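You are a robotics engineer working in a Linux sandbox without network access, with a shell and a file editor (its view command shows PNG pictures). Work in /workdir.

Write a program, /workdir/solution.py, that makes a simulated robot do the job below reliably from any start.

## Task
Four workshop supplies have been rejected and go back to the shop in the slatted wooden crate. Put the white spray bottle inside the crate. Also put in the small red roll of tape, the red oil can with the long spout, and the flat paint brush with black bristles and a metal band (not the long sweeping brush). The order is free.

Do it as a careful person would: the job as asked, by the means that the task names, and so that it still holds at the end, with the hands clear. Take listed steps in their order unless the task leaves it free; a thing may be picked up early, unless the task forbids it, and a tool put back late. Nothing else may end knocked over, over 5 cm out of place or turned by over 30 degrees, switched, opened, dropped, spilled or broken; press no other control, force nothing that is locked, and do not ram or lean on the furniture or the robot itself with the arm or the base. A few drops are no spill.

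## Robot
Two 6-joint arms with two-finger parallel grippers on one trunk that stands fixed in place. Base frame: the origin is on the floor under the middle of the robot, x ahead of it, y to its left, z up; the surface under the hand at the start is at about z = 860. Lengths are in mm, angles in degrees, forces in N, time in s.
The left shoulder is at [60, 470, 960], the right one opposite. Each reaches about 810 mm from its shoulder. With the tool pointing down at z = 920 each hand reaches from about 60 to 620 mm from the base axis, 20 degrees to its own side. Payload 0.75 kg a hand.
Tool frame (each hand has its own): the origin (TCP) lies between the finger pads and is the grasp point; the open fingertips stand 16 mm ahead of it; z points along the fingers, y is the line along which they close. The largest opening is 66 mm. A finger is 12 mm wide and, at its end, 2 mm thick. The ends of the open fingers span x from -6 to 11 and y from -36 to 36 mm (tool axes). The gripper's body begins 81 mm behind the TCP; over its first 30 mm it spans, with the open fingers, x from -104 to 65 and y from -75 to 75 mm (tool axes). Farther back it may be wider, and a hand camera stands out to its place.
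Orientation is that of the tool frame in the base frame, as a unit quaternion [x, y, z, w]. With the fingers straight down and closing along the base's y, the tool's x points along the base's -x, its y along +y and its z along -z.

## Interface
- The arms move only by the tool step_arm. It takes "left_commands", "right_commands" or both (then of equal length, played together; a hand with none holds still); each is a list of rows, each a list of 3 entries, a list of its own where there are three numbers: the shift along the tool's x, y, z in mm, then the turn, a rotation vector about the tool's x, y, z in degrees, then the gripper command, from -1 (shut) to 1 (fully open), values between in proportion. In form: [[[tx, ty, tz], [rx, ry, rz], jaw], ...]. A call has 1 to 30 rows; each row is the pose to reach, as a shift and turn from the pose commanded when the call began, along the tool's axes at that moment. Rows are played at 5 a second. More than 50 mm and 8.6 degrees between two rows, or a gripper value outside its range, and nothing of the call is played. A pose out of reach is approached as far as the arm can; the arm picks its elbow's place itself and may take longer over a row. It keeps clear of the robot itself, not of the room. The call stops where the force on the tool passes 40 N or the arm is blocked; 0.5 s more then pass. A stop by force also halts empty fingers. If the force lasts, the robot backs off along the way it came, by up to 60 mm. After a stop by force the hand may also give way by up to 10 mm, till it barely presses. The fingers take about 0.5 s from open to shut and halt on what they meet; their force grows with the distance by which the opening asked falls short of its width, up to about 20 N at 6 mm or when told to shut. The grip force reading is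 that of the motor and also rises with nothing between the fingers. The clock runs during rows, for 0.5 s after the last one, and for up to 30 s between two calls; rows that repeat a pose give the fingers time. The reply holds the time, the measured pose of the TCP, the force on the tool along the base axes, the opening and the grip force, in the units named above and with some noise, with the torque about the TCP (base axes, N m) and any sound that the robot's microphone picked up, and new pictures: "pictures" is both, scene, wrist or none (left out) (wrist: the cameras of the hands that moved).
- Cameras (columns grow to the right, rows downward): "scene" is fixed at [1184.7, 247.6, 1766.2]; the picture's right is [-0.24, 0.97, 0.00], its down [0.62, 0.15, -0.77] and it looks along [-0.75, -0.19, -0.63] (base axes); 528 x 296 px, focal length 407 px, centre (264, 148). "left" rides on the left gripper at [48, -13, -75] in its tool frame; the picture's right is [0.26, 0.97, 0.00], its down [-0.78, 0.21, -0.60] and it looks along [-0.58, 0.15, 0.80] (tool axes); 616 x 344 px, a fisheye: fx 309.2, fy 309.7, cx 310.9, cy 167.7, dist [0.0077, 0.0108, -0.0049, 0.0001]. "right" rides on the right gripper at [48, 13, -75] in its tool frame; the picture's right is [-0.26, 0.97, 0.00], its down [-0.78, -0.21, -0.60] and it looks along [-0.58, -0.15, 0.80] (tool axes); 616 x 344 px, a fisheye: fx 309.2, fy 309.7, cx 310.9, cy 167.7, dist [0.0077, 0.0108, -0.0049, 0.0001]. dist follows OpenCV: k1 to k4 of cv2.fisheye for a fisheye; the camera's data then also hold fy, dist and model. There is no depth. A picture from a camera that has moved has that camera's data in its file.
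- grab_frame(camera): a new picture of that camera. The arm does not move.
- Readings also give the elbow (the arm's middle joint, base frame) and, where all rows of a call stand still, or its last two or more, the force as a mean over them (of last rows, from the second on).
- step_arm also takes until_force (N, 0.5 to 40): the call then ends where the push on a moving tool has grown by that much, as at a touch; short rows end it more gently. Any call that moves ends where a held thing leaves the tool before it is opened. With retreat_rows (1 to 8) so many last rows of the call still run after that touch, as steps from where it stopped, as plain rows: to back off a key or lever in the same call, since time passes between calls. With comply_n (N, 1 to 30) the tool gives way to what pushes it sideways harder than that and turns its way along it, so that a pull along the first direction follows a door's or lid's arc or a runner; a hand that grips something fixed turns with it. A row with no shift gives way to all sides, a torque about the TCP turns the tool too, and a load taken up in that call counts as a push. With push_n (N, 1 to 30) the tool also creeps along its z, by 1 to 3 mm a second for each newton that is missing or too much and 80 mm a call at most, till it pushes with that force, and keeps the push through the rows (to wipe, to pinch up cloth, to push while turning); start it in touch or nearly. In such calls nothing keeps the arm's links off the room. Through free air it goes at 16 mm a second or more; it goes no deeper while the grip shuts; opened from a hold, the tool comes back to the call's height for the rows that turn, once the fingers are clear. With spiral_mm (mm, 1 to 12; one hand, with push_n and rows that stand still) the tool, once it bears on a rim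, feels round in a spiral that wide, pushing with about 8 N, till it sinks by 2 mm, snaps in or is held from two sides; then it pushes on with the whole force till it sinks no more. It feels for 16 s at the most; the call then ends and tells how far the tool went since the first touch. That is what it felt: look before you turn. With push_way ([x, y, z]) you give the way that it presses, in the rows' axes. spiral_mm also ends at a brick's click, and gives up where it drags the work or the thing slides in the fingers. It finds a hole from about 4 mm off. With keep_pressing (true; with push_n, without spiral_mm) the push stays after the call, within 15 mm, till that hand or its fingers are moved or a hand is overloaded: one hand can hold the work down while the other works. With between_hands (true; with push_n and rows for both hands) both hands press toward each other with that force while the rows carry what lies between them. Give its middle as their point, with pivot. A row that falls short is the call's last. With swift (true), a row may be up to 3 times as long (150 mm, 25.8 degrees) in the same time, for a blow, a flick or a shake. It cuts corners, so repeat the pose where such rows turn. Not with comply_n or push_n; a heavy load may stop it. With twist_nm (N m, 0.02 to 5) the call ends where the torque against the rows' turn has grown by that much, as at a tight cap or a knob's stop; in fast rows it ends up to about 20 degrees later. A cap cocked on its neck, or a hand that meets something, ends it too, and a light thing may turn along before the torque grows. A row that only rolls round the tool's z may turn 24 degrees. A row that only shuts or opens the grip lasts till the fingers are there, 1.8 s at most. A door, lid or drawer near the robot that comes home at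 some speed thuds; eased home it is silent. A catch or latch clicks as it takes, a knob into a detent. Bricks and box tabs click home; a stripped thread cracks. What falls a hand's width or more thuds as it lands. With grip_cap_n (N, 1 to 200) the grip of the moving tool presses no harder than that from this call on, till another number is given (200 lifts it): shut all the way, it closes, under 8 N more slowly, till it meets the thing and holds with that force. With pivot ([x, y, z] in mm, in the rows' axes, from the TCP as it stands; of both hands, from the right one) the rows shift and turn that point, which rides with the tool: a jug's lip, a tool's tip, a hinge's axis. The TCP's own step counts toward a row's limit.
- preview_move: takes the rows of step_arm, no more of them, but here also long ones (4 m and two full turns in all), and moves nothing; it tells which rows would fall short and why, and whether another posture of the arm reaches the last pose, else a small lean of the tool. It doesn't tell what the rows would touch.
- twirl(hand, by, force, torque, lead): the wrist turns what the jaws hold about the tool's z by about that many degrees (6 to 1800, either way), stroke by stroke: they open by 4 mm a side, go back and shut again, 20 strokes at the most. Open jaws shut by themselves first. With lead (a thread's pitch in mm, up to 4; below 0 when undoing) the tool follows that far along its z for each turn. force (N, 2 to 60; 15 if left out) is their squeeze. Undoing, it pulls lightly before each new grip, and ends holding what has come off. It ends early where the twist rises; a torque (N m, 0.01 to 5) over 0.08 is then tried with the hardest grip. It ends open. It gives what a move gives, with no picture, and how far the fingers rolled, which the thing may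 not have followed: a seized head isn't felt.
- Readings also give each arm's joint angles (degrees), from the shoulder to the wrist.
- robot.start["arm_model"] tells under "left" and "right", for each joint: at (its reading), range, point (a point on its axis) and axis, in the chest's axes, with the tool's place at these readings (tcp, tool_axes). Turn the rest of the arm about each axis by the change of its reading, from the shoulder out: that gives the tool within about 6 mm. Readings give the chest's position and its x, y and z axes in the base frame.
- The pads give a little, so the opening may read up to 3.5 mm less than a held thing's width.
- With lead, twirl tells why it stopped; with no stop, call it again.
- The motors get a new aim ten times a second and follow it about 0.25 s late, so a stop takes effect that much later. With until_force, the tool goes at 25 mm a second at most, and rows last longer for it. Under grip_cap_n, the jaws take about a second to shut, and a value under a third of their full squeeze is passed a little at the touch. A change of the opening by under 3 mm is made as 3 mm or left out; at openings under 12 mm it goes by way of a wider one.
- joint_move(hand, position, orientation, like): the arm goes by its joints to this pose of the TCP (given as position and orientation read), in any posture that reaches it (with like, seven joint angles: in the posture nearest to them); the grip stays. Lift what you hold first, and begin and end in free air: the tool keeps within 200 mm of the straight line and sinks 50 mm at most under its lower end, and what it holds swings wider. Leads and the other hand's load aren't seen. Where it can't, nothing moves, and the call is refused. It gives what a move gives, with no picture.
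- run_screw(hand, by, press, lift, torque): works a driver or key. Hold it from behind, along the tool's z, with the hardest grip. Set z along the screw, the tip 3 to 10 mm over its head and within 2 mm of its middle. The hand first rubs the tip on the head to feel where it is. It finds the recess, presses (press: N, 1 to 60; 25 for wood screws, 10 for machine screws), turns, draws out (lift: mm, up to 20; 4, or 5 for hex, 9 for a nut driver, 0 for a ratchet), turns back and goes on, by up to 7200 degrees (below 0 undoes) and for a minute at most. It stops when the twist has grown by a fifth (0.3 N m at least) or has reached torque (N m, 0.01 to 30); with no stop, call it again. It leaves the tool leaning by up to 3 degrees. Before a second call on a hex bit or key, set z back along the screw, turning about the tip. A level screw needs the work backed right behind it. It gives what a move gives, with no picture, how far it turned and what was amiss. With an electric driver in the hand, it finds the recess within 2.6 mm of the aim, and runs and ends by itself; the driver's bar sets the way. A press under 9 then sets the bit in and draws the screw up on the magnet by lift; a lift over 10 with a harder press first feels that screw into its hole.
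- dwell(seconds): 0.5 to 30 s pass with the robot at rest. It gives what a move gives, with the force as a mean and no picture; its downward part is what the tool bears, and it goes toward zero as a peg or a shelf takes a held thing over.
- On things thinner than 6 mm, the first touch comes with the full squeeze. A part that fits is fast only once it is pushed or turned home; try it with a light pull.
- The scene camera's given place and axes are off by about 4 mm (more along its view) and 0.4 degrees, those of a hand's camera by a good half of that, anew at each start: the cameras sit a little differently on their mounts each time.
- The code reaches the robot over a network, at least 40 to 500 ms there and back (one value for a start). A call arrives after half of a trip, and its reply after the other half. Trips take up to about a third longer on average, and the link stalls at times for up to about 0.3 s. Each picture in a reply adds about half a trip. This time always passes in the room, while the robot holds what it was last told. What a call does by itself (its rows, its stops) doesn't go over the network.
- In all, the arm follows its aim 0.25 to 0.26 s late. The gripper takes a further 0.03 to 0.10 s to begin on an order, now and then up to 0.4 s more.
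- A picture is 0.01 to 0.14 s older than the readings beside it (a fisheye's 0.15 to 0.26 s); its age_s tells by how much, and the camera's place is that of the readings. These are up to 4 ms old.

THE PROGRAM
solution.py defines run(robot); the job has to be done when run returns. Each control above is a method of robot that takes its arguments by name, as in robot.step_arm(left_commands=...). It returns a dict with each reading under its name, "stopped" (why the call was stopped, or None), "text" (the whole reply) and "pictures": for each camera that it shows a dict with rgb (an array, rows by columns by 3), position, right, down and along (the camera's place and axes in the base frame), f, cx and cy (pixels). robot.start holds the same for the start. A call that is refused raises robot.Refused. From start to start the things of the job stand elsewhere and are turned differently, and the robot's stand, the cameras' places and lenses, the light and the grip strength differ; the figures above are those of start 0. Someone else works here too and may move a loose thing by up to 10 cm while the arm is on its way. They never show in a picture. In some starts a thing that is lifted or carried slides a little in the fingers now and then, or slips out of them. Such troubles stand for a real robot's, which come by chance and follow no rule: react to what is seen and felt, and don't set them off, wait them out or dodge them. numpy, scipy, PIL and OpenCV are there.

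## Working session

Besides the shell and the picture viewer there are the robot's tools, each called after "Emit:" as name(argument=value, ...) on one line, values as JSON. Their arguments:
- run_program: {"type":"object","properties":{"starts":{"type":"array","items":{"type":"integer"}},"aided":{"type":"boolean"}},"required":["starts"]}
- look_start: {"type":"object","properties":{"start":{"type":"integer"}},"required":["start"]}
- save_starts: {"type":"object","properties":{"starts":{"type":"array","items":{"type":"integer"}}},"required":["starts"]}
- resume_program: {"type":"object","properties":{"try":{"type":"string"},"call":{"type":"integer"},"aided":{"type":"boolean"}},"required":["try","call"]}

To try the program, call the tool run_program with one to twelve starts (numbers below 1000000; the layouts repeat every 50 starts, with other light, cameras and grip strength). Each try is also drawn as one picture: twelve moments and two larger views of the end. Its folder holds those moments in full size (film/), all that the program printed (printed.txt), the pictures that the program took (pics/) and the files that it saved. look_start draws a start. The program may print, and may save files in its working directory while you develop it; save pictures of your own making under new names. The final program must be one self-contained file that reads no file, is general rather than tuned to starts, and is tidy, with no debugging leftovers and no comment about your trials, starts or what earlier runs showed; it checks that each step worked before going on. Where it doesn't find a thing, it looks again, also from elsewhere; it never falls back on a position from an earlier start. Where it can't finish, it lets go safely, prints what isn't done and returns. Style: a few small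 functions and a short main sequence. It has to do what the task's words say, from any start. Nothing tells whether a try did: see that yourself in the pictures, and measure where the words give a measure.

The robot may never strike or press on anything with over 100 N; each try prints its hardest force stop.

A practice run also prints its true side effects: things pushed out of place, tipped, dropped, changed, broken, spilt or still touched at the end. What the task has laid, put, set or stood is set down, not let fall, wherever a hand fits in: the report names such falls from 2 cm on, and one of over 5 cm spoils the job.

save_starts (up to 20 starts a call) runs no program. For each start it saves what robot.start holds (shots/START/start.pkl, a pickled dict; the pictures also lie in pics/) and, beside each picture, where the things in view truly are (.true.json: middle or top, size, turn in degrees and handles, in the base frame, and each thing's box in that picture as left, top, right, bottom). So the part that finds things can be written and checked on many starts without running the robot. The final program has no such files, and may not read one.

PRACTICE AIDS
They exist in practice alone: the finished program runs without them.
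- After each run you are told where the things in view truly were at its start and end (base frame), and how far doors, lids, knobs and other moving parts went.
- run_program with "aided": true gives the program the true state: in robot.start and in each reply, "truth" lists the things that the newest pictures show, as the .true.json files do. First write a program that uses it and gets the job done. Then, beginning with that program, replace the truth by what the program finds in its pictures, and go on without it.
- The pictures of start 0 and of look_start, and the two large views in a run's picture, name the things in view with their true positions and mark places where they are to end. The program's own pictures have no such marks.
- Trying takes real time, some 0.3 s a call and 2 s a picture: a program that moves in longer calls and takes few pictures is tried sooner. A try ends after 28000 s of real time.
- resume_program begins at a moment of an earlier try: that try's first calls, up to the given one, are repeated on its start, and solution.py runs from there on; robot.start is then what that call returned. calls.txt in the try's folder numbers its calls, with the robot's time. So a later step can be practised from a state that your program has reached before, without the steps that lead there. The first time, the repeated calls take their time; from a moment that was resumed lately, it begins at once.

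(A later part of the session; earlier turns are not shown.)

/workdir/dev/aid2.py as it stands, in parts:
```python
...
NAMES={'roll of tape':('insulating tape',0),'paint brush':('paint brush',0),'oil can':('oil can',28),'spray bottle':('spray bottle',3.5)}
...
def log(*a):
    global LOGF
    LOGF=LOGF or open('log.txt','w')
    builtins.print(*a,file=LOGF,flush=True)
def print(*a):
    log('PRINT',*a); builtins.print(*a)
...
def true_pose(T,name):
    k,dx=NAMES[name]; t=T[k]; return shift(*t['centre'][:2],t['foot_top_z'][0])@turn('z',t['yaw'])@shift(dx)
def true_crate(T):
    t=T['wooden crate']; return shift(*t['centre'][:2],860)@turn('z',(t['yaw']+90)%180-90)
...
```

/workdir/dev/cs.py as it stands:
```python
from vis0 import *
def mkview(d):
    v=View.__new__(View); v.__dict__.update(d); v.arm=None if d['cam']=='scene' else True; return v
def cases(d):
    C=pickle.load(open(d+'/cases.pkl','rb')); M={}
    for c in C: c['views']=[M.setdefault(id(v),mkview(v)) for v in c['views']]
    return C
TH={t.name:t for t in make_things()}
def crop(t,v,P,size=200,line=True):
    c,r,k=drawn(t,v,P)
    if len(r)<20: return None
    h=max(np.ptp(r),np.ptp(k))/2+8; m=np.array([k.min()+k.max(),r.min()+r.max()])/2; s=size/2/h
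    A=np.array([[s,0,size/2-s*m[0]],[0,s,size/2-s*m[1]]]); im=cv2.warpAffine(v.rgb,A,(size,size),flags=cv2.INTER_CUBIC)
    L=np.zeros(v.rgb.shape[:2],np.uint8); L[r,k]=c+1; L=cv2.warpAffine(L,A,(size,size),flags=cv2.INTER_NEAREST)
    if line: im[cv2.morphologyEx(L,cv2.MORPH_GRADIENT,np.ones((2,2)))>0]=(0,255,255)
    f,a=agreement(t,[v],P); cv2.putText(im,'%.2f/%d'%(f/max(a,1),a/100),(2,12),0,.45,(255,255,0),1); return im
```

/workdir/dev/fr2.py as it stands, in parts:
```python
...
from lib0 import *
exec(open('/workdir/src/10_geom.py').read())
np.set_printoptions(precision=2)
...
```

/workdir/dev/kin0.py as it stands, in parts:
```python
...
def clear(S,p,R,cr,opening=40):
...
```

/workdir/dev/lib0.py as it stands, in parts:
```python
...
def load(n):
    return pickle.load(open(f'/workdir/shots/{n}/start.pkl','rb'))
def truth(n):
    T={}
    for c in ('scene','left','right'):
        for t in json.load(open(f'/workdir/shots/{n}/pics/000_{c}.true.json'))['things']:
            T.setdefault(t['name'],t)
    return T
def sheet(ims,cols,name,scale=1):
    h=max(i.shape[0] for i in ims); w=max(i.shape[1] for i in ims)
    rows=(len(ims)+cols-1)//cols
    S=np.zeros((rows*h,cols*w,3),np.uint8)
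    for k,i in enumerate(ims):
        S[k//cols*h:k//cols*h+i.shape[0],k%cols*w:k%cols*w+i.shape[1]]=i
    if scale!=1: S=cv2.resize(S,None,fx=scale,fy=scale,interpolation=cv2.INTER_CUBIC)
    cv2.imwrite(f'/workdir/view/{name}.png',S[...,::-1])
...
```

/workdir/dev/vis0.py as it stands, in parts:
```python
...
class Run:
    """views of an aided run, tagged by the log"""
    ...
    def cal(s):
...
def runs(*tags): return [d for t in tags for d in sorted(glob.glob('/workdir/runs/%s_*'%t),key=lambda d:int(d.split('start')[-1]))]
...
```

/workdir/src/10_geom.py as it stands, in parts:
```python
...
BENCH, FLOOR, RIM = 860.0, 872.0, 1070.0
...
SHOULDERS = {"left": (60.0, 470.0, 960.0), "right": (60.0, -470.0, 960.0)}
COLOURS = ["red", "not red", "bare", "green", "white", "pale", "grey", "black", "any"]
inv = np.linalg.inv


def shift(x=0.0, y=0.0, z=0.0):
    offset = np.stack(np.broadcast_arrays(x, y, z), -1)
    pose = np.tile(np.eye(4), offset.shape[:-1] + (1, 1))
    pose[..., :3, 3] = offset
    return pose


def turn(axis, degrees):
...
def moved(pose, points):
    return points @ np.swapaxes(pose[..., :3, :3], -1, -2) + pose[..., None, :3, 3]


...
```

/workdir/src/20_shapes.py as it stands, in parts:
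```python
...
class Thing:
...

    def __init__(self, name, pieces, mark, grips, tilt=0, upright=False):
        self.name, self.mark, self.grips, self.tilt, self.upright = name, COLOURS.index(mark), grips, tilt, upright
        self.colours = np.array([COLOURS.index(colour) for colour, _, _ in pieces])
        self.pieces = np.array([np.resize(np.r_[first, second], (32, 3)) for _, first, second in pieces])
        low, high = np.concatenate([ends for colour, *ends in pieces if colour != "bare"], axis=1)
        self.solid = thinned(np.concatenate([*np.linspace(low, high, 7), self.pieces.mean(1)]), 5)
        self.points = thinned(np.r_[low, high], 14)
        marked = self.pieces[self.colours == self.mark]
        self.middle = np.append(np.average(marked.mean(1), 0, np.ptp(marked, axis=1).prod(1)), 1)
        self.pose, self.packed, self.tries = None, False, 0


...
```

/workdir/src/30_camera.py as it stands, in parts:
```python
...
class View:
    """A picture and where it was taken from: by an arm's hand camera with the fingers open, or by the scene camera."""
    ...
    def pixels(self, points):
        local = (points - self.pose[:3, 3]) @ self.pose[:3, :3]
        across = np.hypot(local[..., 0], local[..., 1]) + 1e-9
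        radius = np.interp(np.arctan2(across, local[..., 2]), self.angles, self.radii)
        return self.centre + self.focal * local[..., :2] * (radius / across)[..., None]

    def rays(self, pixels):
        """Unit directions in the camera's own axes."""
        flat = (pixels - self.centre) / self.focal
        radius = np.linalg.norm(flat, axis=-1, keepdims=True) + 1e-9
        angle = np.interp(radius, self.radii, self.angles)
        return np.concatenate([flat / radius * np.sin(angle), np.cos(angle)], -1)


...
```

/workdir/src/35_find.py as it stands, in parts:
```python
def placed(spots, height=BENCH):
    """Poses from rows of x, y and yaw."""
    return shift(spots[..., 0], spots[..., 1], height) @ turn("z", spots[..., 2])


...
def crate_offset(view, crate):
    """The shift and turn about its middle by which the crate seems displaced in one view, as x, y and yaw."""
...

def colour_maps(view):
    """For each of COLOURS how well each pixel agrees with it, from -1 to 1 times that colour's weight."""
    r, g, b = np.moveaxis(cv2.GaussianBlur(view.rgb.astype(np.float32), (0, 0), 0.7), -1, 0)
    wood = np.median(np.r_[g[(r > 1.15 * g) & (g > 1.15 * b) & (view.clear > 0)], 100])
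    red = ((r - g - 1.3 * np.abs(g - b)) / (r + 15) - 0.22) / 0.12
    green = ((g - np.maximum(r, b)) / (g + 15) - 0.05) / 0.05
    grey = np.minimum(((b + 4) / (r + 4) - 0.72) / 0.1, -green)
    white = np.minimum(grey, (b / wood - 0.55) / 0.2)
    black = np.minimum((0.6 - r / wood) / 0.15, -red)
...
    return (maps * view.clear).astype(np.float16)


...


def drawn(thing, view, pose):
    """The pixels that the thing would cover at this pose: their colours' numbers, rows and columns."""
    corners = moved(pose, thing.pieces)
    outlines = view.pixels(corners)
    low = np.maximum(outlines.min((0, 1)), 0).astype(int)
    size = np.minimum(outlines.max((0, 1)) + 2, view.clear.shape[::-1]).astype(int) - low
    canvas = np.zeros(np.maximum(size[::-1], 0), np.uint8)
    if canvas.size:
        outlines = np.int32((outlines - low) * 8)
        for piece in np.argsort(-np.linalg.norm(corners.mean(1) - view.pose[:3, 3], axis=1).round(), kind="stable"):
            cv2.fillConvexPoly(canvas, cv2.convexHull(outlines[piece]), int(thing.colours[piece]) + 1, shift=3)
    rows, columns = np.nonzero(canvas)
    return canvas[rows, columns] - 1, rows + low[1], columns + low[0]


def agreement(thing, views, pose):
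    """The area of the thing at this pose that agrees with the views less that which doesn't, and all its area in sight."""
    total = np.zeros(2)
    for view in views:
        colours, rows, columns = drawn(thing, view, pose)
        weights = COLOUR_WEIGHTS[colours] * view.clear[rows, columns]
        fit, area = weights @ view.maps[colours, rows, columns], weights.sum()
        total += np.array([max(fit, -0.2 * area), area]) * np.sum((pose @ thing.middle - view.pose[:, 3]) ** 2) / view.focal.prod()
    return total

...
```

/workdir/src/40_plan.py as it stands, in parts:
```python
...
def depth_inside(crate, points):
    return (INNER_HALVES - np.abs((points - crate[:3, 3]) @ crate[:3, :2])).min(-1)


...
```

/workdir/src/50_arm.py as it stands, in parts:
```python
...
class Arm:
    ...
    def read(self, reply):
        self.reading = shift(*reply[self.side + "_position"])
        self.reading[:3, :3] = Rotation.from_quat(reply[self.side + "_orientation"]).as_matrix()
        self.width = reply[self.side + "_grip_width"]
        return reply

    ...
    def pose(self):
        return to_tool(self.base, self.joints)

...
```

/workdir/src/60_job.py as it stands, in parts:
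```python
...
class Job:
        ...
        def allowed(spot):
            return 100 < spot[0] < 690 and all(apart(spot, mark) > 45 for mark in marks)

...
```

View /workdir/view/a.png

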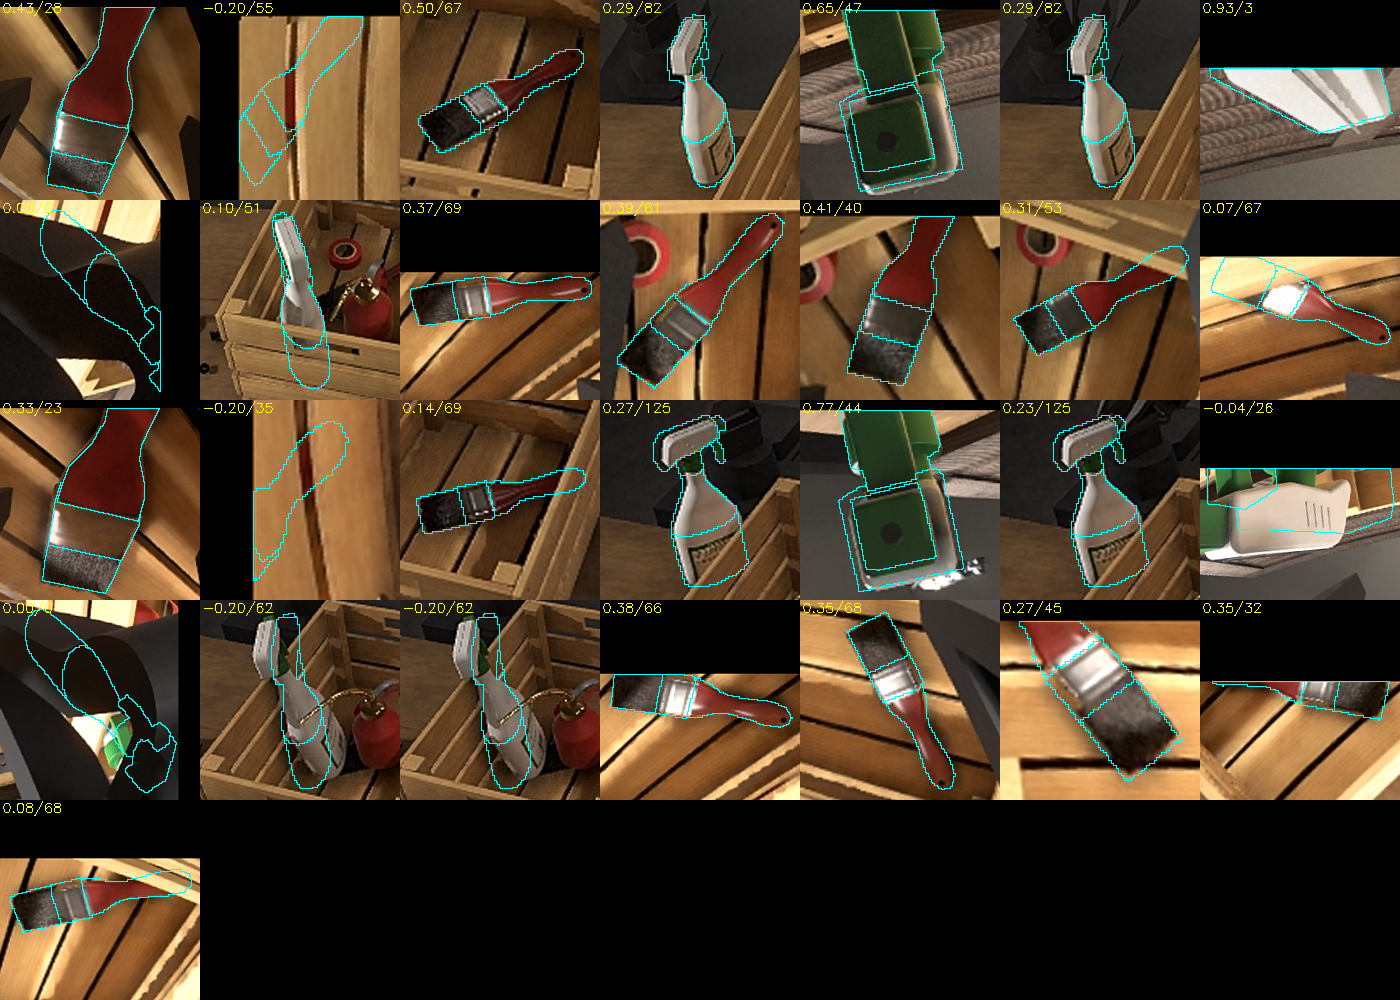

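```bash
cd /workdir/dev && cat > ds.py <<'E'
# dataset of aligned views with true poses, from all sources
from cs import *
def packv(v,cam): return dict(rgb=v.rgb,pose=v.pose.copy(),focal=v.focal,centre=v.centre,angles=v.angles,radii=v.radii,clear=v.clear,cam=cam)
D=[]
def truths(T): return {n:true_pose(T,n) for n,(k,_) in NAMES.items() if k in T and T[k].get('tilt',0)<4 and T[k]['foot_top_z'][0]<876}
for n in range(40):
    T=lib0.truth(n); v=View(load(n)['pictures']['scene']); C=true_crate(T); o=crate_offset(v,C); v.pose=C@inv(C@placed(o,0))@v.pose
    D.append(dict(view=packv(v,'scene'),true=truths(T),crate=C,n=n,tag='start'))
for d in runs('007','009'):
    R=Run(d).cal(); seat=None
    for v in R.V:
        C=true_crate(v.T)
        if v.cam=='scene':
            if seat is None: seat=C@inv(C@placed(crate_offset(v,C),0))
            v.pose=seat@v.pose
            if v.tag!='end': continue
        elif v.tag not in ('tour','pre','after'): continue
        D.append(dict(view=packv(v,v.cam),true=truths(v.T),crate=C,n=R.n,tag=v.tag))
for d in runs('010'):
    seen=set(); k=0
    for c in cases(d):
        for v in c['views']:
            if id(v) in seen: continue
            seen.add(id(v)); k+=1
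            if c['tag']=='recheck' or k%3==0: D.append(dict(view=packv(v,v.cam),true={n:P for n,P in c['true'].items() if c['tilt'][n]<4 and P[2,3]<876},crate=c['crate'],n=int(d.split('start')[-1]),tag=c['tag']))
pickle.dump(D,open('/tmp/ds.pkl','wb')); print(len(D))
E
OMP_NUM_THREADS=1 python ds.py; cat > ds2.py <<'E'
from cs import *
import collections
D=pickle.load(open('/tmp/ds.pkl','rb')); rng=np.random.default_rng(0)
def hidden(crate,eye,points):
    share=np.clip((RIM-points[:,2])/np.maximum(eye[2]-points[:,2],1),0,1)
    inside=depth_inside(crate,points+np.linspace(0,1,8)[:,None,None]*share[:,None]*(eye-points))>-4
    return inside.any(0)&~inside.all(0)
S=collections.defaultdict(list); W=[]
for e in D:
    v=mkview(e['view']); img=cv2.GaussianBlur(v.rgb.astype(np.float32),(0,0),0.7); r,g,b=np.moveaxis(img,-1,0)
    m=(r>1.15*g)&(g>1.15*b)&(v.clear>0)
    if m.sum()<500: continue
    wood=np.median(img[m],0); W.append((*wood,v.cam=='scene'))
    used=np.zeros(r.shape,np.uint8); cam='s' if v.cam=='scene' else 'h'
    for name,P in e['true'].items():
        t=TH[name]; c,rr,kk=drawn(t,v,P)
        if len(c)<30: continue
        used[rr,kk]=1
        if hidden(e['crate'],v.pose[:3,3],moved(P,t.pieces).mean(1)).mean()>.3 or np.divide(*agreement(t,[v],P)+(0,1))<0.05: continue
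        L=np.zeros(r.shape,np.uint8); L[rr,kk]=c+1
        for k in np.unique(c):
            mm=(cv2.erode((L==k+1).astype(np.uint8),np.ones((2,2) if cam=='s' else (3,3)))&v.clear)>0
            if mm.sum()>3: px=img[mm]; S[name[-5:],COLOURS[k],cam,'in' if P[2,3]>865 else 'out'].append(np.c_[px[rng.integers(len(px),size=60)],np.tile(wood,(60,1))])
    ring=(cv2.dilate(used,np.ones((31,31)))&~cv2.dilate(used,np.ones((9,9)))&v.clear)>0
    if ring.sum()>10: px=img[ring]; S['bg','bg',cam,''].append(np.c_[px[rng.integers(len(px),size=200)],np.tile(wood,(200,1))])
S={k:np.concatenate(v) for k,v in S.items()}; pickle.dump(S,open('/tmp/px.pkl','wb'))
np.set_printoptions(precision=2)
W=np.array(W)
for s in (0,1): w=W[W[:,3]==s]; print('wood',s,'g',np.percentile(w[:,1],(2,50,98)),'r/g',np.percentile(w[:,0]/w[:,1],(2,50,98)),'b/g',np.percentile(w[:,2]/w[:,1],(2,50,98)))
import matplotlib; matplotlib.use('Agg'); import matplotlib.pyplot as plt
keys=[('bg','bg'),('brush','red'),('l can','red'),(' tape','red'),('ottle','green'),('ottle','white'),('brush','grey'),('brush','black')]
fig,ax=plt.subplots(4,8,figsize=(20,10))
for j,k in enumerate(keys):
  for i,cam in enumerate('hs'):
    for loc,col in (('','k'),('out','b'),('in','r')):
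        X=S.get((*k,cam,loc))
        if X is None: continue
        X=X[rng.integers(len(X),size=1500)]; l=np.log((X[:,:3]+6)/(X[:,3:]+6))
        ax[2*i,j].plot(l[:,0]-l[:,1],l[:,2]-l[:,1],col+'.',ms=1.5); ax[2*i+1,j].plot(l[:,2]-l[:,0],l[:,1],col+'.',ms=1.5)
    ax[2*i,j].set(xlim=(-1.2,1.2),ylim=(-.5,1),title=' '.join(k)+' '+cam+' r-g,b-g'); ax[2*i+1,j].set(xlim=(-1,1.5),ylim=(-2.5,1.5),title='b-r, g'); ax[2*i,j].grid(); ax[2*i+1,j].grid()
plt.tight_layout(); plt.savefig('/workdir/view/a.png',dpi=80)
E
OMP_NUM_THREADS=1 python ds2.py
```

```text
646
wood 0 g [ 68.51 105.86 149.18] r/g [1.23 1.35 1.6 ] b/g [0.52 0.68 0.79]
wood 1 g [60.52 69.66 88.16] r/g [1.27 1.36 1.46] b/g [0.62 0.64 0.69]Traceback (most recent call last):
  File "/workdir/dev/ds2.py", line 30, in <module>
    import matplotlib; matplotlib.use('Agg'); import matplotlib.pyplot as plt
    ^^^^^^^^^^^^^^^^^
ModuleNotFoundError: No module named 'matplotlib'
```

```bash
cd /workdir/dev && sed -i '/^import matplotlib/,$d' ds2.py && cat > ds3.py <<'E'
from cs import *
S=pickle.load(open('/tmp/px.pkl','rb')); rng=np.random.default_rng(0)
keys=[('bg','bg'),('brush','red'),('l can','red'),('ottle','green'),('ottle','white'),('brush','grey'),('brush','black')]
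ims={}
for j,k in enumerate(keys):
  for i,cam in enumerate('hs'):
    for r,(xl,yl) in enumerate((((-1.2,1.2),(-.6,1)),((-1,1.5),(-2.5,1.5)))):
        im=np.full((220,220,3),255,np.uint8); f=lambda x,y:(np.int32((x-xl[0])/(xl[1]-xl[0])*219),np.int32((yl[1]-y)/(yl[1]-yl[0])*219))
        for x in np.arange(-1,1.6,.5): cv2.line(im,f(x,-5),f(x,5),(120,120,120) if x==0 else (215,215,215))
        for y in np.arange(-2,1.6,.5): cv2.line(im,f(-5,y),f(5,y),(120,120,120) if y==0 else (215,215,215))
        for loc,col in (('',(0,0,0)),('out',(0,0,255)),('in',(255,0,0))):
            X=S.get((*k,cam,loc))
            if X is None: continue
            X=X[rng.integers(len(X),size=1500)]; l=np.log((X[:,:3]+6)/(X[:,3:]+6))
            u,v=f(l[:,0]-l[:,1],l[:,2]-l[:,1]) if r==0 else f(l[:,2]-l[:,0],l[:,1]); im[np.clip(v,0,219),np.clip(u,0,219)]=col
        cv2.putText(im,' '.join(k)+' '+cam+(' r-g,b-g' if r==0 else ' b-r,g'),(2,12),0,.42,(0,120,0)); cv2.rectangle(im,(0,0),(219,219),(0,0,0)); ims[2*i+r,j]=im
sheet([ims[k] for k in sorted(ims)],7,'a')
E
OMP_NUM_THREADS=1 python ds3.py
```

```text
(no output)
```

View /workdir/view/a.png

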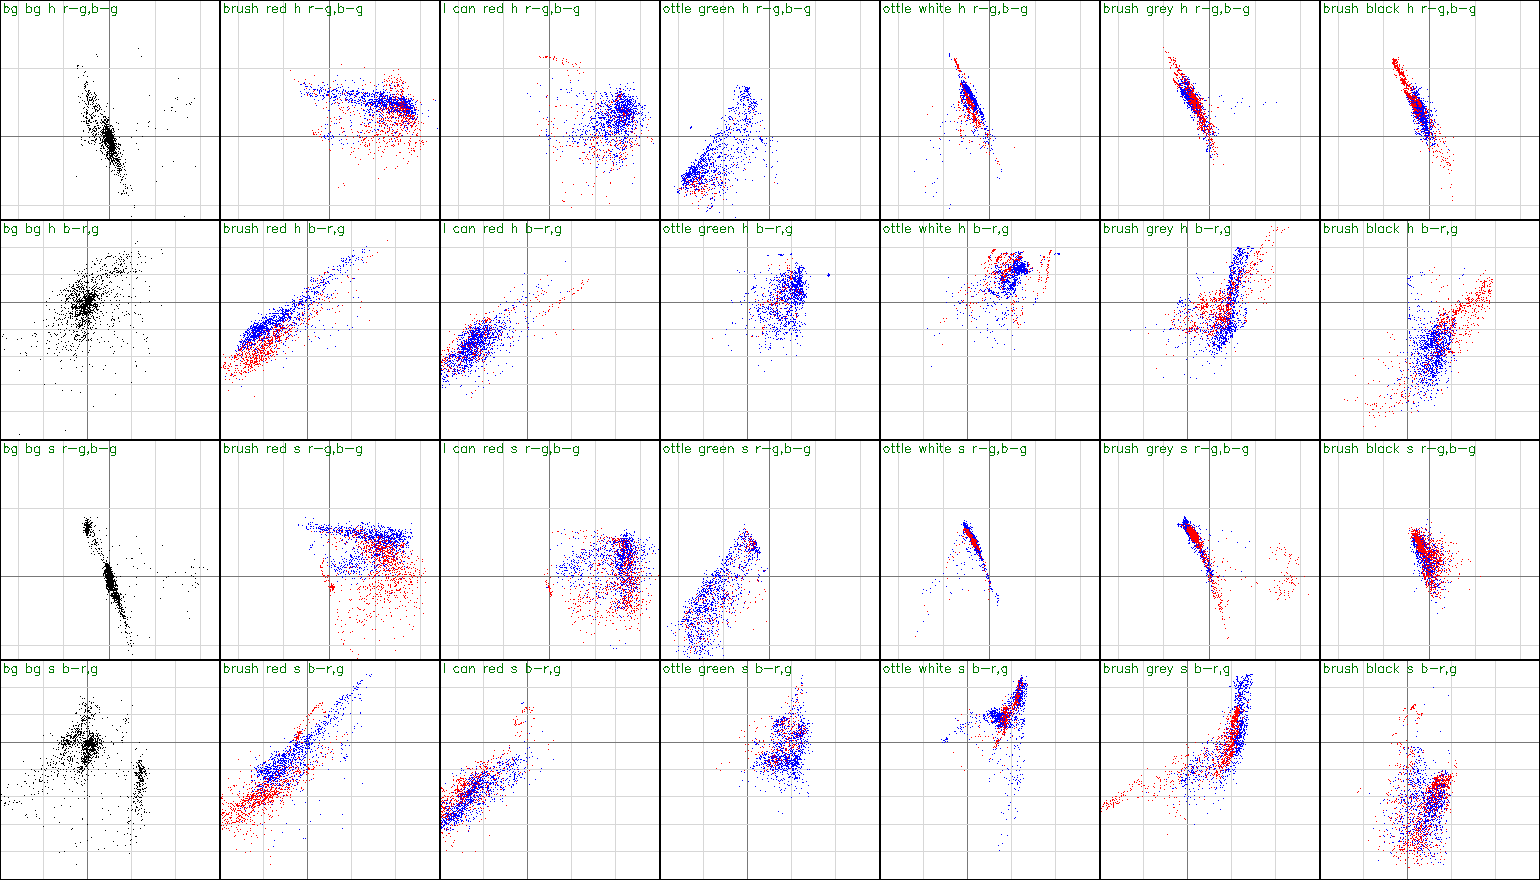

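```bash
cd /workdir && python - <<'E'
s=open('src/35_find.py').read()
s=s[:s.index('def colour_maps')]+'''def colour_maps(view):
    """For each of COLOURS how well each pixel agrees with it, from -1 to 1. Colours are judged against the wood's."""
    image = cv2.GaussianBlur(view.rgb.astype(np.float32), (0, 0), 0.7) + 6
    r, g, b = np.moveaxis(image, -1, 0)
    wood = np.median(np.r_[image[(r > 1.14 * g) & (g > 1.14 * b) & (view.clear > 0)], [(140, 106, 74)] * 200], axis=0)
    r, g, b = np.moveaxis(np.log(image / wood), -1, 0)
    tint, cool = r - g + 0.45 * (b - g), b - r
    red, green = (tint - 0.22) / 0.12, (-tint - 0.13) / 0.08
    grey = np.minimum((cool - 0.2 * g - 0.22) / 0.12, -red)
    white = np.min([(cool - 0.17) / 0.1, (g + 0.1) / 0.2, -green], axis=0)
    black = np.minimum((cool - 0.6 * g - 0.45) / 0.2, -red)
    maps = np.clip([red, -red, -red, green, white, np.maximum(white, green), grey, black, 0 * r], -1, 1)
    return (maps * view.clear).astype(np.float16)


def hidden(crate, eye, points):
    """Which of the points lie behind a wall of the crate, seen from the eye."""
    to_rim = np.clip((RIM - points[:, 2:]) / np.maximum(eye[2] - points[:, 2:], 1), 0, 1)
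    inside = depth_inside(crate, points + np.linspace(0, 1, 8)[:, None, None] * to_rim * (eye - points)) > -4
    return inside.any(0) & ~inside.all(0)


class Finder:
    """Finds one thing by drawing its shape into views and comparing the colours."""

    def __init__(self, thing, crate):
        self.thing, self.crate = thing, crate

    def drawn(self, view, pose):
        """The pixels that the thing would cover at this pose: their colours' numbers, rows and columns."""
        corners, eye = moved(pose, self.thing.pieces), view.pose[:3, 3]
        centres, outlines = corners.mean(1), view.pixels(corners)
        low = np.maximum(outlines.min((0, 1)), 0).astype(int)
        size = np.minimum(outlines.max((0, 1)) + 2, view.clear.shape[::-1]).astype(int) - low
        canvas = np.zeros(np.maximum(size[::-1], 0), np.uint8)
        if canvas.size:
            outlines = np.int32((outlines - low) * 8)
            inks = (self.thing.colours + 1) * ~hidden(self.crate, eye, centres)
            for piece in np.argsort(-np.linalg.norm(centres - eye, axis=1).round(), kind="stable"):
                cv2.fillConvexPoly(canvas, cv2.convexHull(outlines[piece]), int(inks[piece]), shift=3)
        rows, columns = np.nonzero(canvas)
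        return canvas[rows, columns] - 1, rows + low[1], columns + low[0]

    def agreement(self, view, pose):
        """In square mm, the area of the thing that agrees with the view less that which doesn't, and all its area in sight."""
        colours, rows, columns = self.drawn(view, pose)
        scale = np.sum((pose @ self.thing.middle - view.pose[:, 3]) ** 2) / view.focal.prod()
        weights = scale * COLOUR_WEIGHTS[colours] * view.clear[rows, columns]
        return max(weights @ view.maps[colours, rows, columns], -0.2 * weights.sum()), weights.sum()

    def fit(self, views, pose):
        return sum(self.agreement(view, pose)[0] for view in views)

    def sightings(self, views, pose):
        """Those of the views that plainly show the thing at this pose."""
        agreements = [self.agreement(view, pose) for view in views]
        return [view for view, (fit, area) in zip(views, agreements) if fit > max(0.5 * area, 900)]

    def refine(self, views, pose, step):
        def at(v):
            return pose @ shift(v[0], v[1]) @ turn("z", v[2] * (not self.thing.round))

        options = dict(initial_simplex=(np.eye(4, 3) - 0.25) * step, xatol=step / 15, fatol=np.inf, maxfev=70)
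        return at(minimize(lambda v: -self.fit(views, at(v)), np.zeros(3), method="Nelder-Mead", options=options).x)

    def blobs(self, view):
        """For each blob of the thing's telling colour: where it lies, and the thing's pose that explains it best."""
        _, _, stats, centres = cv2.connectedComponentsWithStats((view.maps[self.thing.mark] > 0).astype(np.uint8))
        for ray in view.rays(centres[1:][stats[1:, cv2.CC_STAT_AREA] > 20]) @ view.pose[:3, :3].T:
            spot = view.pose[:3, 3] + ray * (BENCH + self.thing.middle[2] - view.pose[2, 3]) / min(ray[2], -0.01)
            spot[2] = FLOOR if depth_inside(self.crate, spot) > 0 else BENCH
            yield spot, shift(*spot) @ turn("z", np.arange(0, 360, 20)) @ shift(*-self.thing.middle[:2])

    def find(self, views, allowed, guesses=()):
        """The pose that fits the views best with the thing's mark at an allowed place, and the views that show it there."""
        def fit(pose):
            return self.fit(views, pose) if allowed(pose @ self.thing.middle) else -np.inf

        poses = [max(turned, key=lambda pose: self.fit([view], pose))
                 for view in views for spot, turned in self.blobs(view) if allowed(spot)]
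        poses = [self.refine(views, pose, 16) for pose in sorted(poses, key=fit)[-3:]]
        poses = [max(pose @ turn("z", np.arange(0, 360, 10)), key=fit) for pose in sorted(poses, key=fit)[-1:]]
        poses = [self.refine(self.sightings(views, pose) or views, pose, 6) for pose in [*guesses, *poses]]
        pose = max(poses, key=fit, default=None)
        return pose, self.sightings(views, pose) if poses and fit(pose) > -np.inf else []
'''
open('src/35_find.py','w').write(s)
def sub(f,a,b):
    s=open(f).read(); assert s.count(a)==1,(f,a,s.count(a)); open(f,'w').write(s.replace(a,b))
sub('src/10_geom.py','''COLOURS = ["red", "not red", "bare", "green", "white", "pale", "grey", "black", "any"]
''','''COLOURS = ["red", "not red", "bare", "green", "white", "pale", "grey", "black", "any"]
COLOUR_WEIGHTS = np.array([1, 0.5, 0.5, 3, 0.5, 0.15, 0.7, 0.5, 0])
''')
sub('src/20_shapes.py','''tilt=0, upright=False):
        self.name, self.mark, self.grips, self.tilt, self.upright = name, COLOURS.index(mark), grips, tilt, upright
''','''tilt=0, upright=False):
        self.name, self.mark, self.grips, self.tilt, self.upright = name, COLOURS.index(mark), grips, tilt, upright
        self.round = grips[0].spin == 180
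''')
sub('src/35_find.py','''        """For each blob of the thing's telling colour: where it lies, and the thing's pose that explains it best."""''','''        """For each blob of the thing's telling colour: where it lies, and the thing's poses there at every turn."""''')
E
cd dev && python - <<'E'
s=open('cs.py').read()
s=s.replace("def crop(t,v,P,size=200,line=True):\n    c,r,k=drawn(t,v,P)","def crop(F,v,P,size=200,line=True):\n    c,r,k=F.drawn(v,P)").replace("f,a=agreement(t,[v],P)","f,a=F.agreement(v,P)")
open('cs.py','w').write(s)
E
cat > ds4.py <<'E'
from cs import *
import collections
D=pickle.load(open('/tmp/ds.pkl','rb')); R=collections.defaultdict(list); bad=[]
for i,e in enumerate(D):
    v=mkview(e['view'])
    for name,P in e['true'].items():
        F=Finder(TH[name],e['crate']); f,a=F.agreement(v,P)
        if a<1500 or (e['tag'] in('tour','survey') and i%2): continue
        Q=F.refine([v],P,4); f,a=F.agreement(v,Q); a+=1
        off=max(np.divide(*np.add(F.agreement(v,P@shift(*s)),(0,1))) for s in ((0,50),(0,-50),(70,0),(-70,0)))
        R[name[-5:],'s' if v.cam=='scene' else 'h','in' if P[2,3]>865 else 'out'].append((f/a,off,np.linalg.norm((Q-P)[:2,3])))
        if f/a<.5: bad.append(crop(F,v,Q,120))
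np.set_printoptions(precision=2)
for k,x in sorted(R.items()):
    x=np.array(x); print(k,len(x),'fit',np.percentile(x[:,0],(5,25,50)),'off',np.percentile(x[:,1],(50,95)),'err',np.percentile(x[:,2],(50,90)))
bad=[b for b in bad if b is not None]; print(len(bad)); sheet(bad[::len(bad)//60+1],12,'a')
E
OMP_NUM_THREADS=1 python ds4.py
```

```text
(' tape', 'h', 'in') 19 fit [0.11 0.74 0.85] off [0.07 0.6 ] err [ 2.85 12.47]
(' tape', 'h', 'out') 69 fit [-0.2   0.84  0.89] off [-0.09  0.39] err [ 2.55 10.14]
(' tape', 's', 'in') 60 fit [0.23 0.5  0.82] off [-0.07  0.26] err [2.66 4.34]
(' tape', 's', 'out') 57 fit [0.57 0.64 0.81] off [-0.14  0.  ] err [4.18 6.77]
('brush', 'h', 'in') 12 fit [0.66 0.75 0.81] off [0.06 0.76] err [4.16 6.47]
('brush', 'h', 'out') 81 fit [0.55 0.76 0.88] off [-0.08  0.9 ] err [4.45 7.45]
('brush', 's', 'in') 45 fit [0.12 0.35 0.59] off [-0.2   0.04] err [ 4.05 10.16]
('brush', 's', 'out') 64 fit [0.52 0.72 0.78] off [-0.2   0.19] err [3.88 7.22]
('l can', 'h', 'in') 3 fit [0.6  0.69 0.8 ] off [0.   0.79] err [5.53 5.67]
('l can', 'h', 'out') 93 fit [0.19 0.84 0.9 ] off [0.11 0.98] err [ 5.38 20.02]
('l can', 's', 'in') 21 fit [-0.01  0.62  0.85] off [0.14 0.19] err [ 6.59 14.84]
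('l can', 's', 'out') 88 fit [0.23 0.88 0.91] off [-0.14  0.09] err [4.16 9.8 ]
('ottle', 'h', 'in') 1 fit [0.65 0.65 0.65] off [-0.19 -0.19] err [6.93 6.93]
('ottle', 'h', 'out') 77 fit [0.14 0.48 0.63] off [0.   0.59] err [ 7.46 29.04]
('ottle', 's', 'in') 7 fit [0.46 0.59 0.73] off [-0.2  -0.05] err [4.5  8.04]
('ottle', 's', 'out') 101 fit [0.58 0.63 0.66] off [-0.2  -0.18] err [ 7.33 12.44]
98
```

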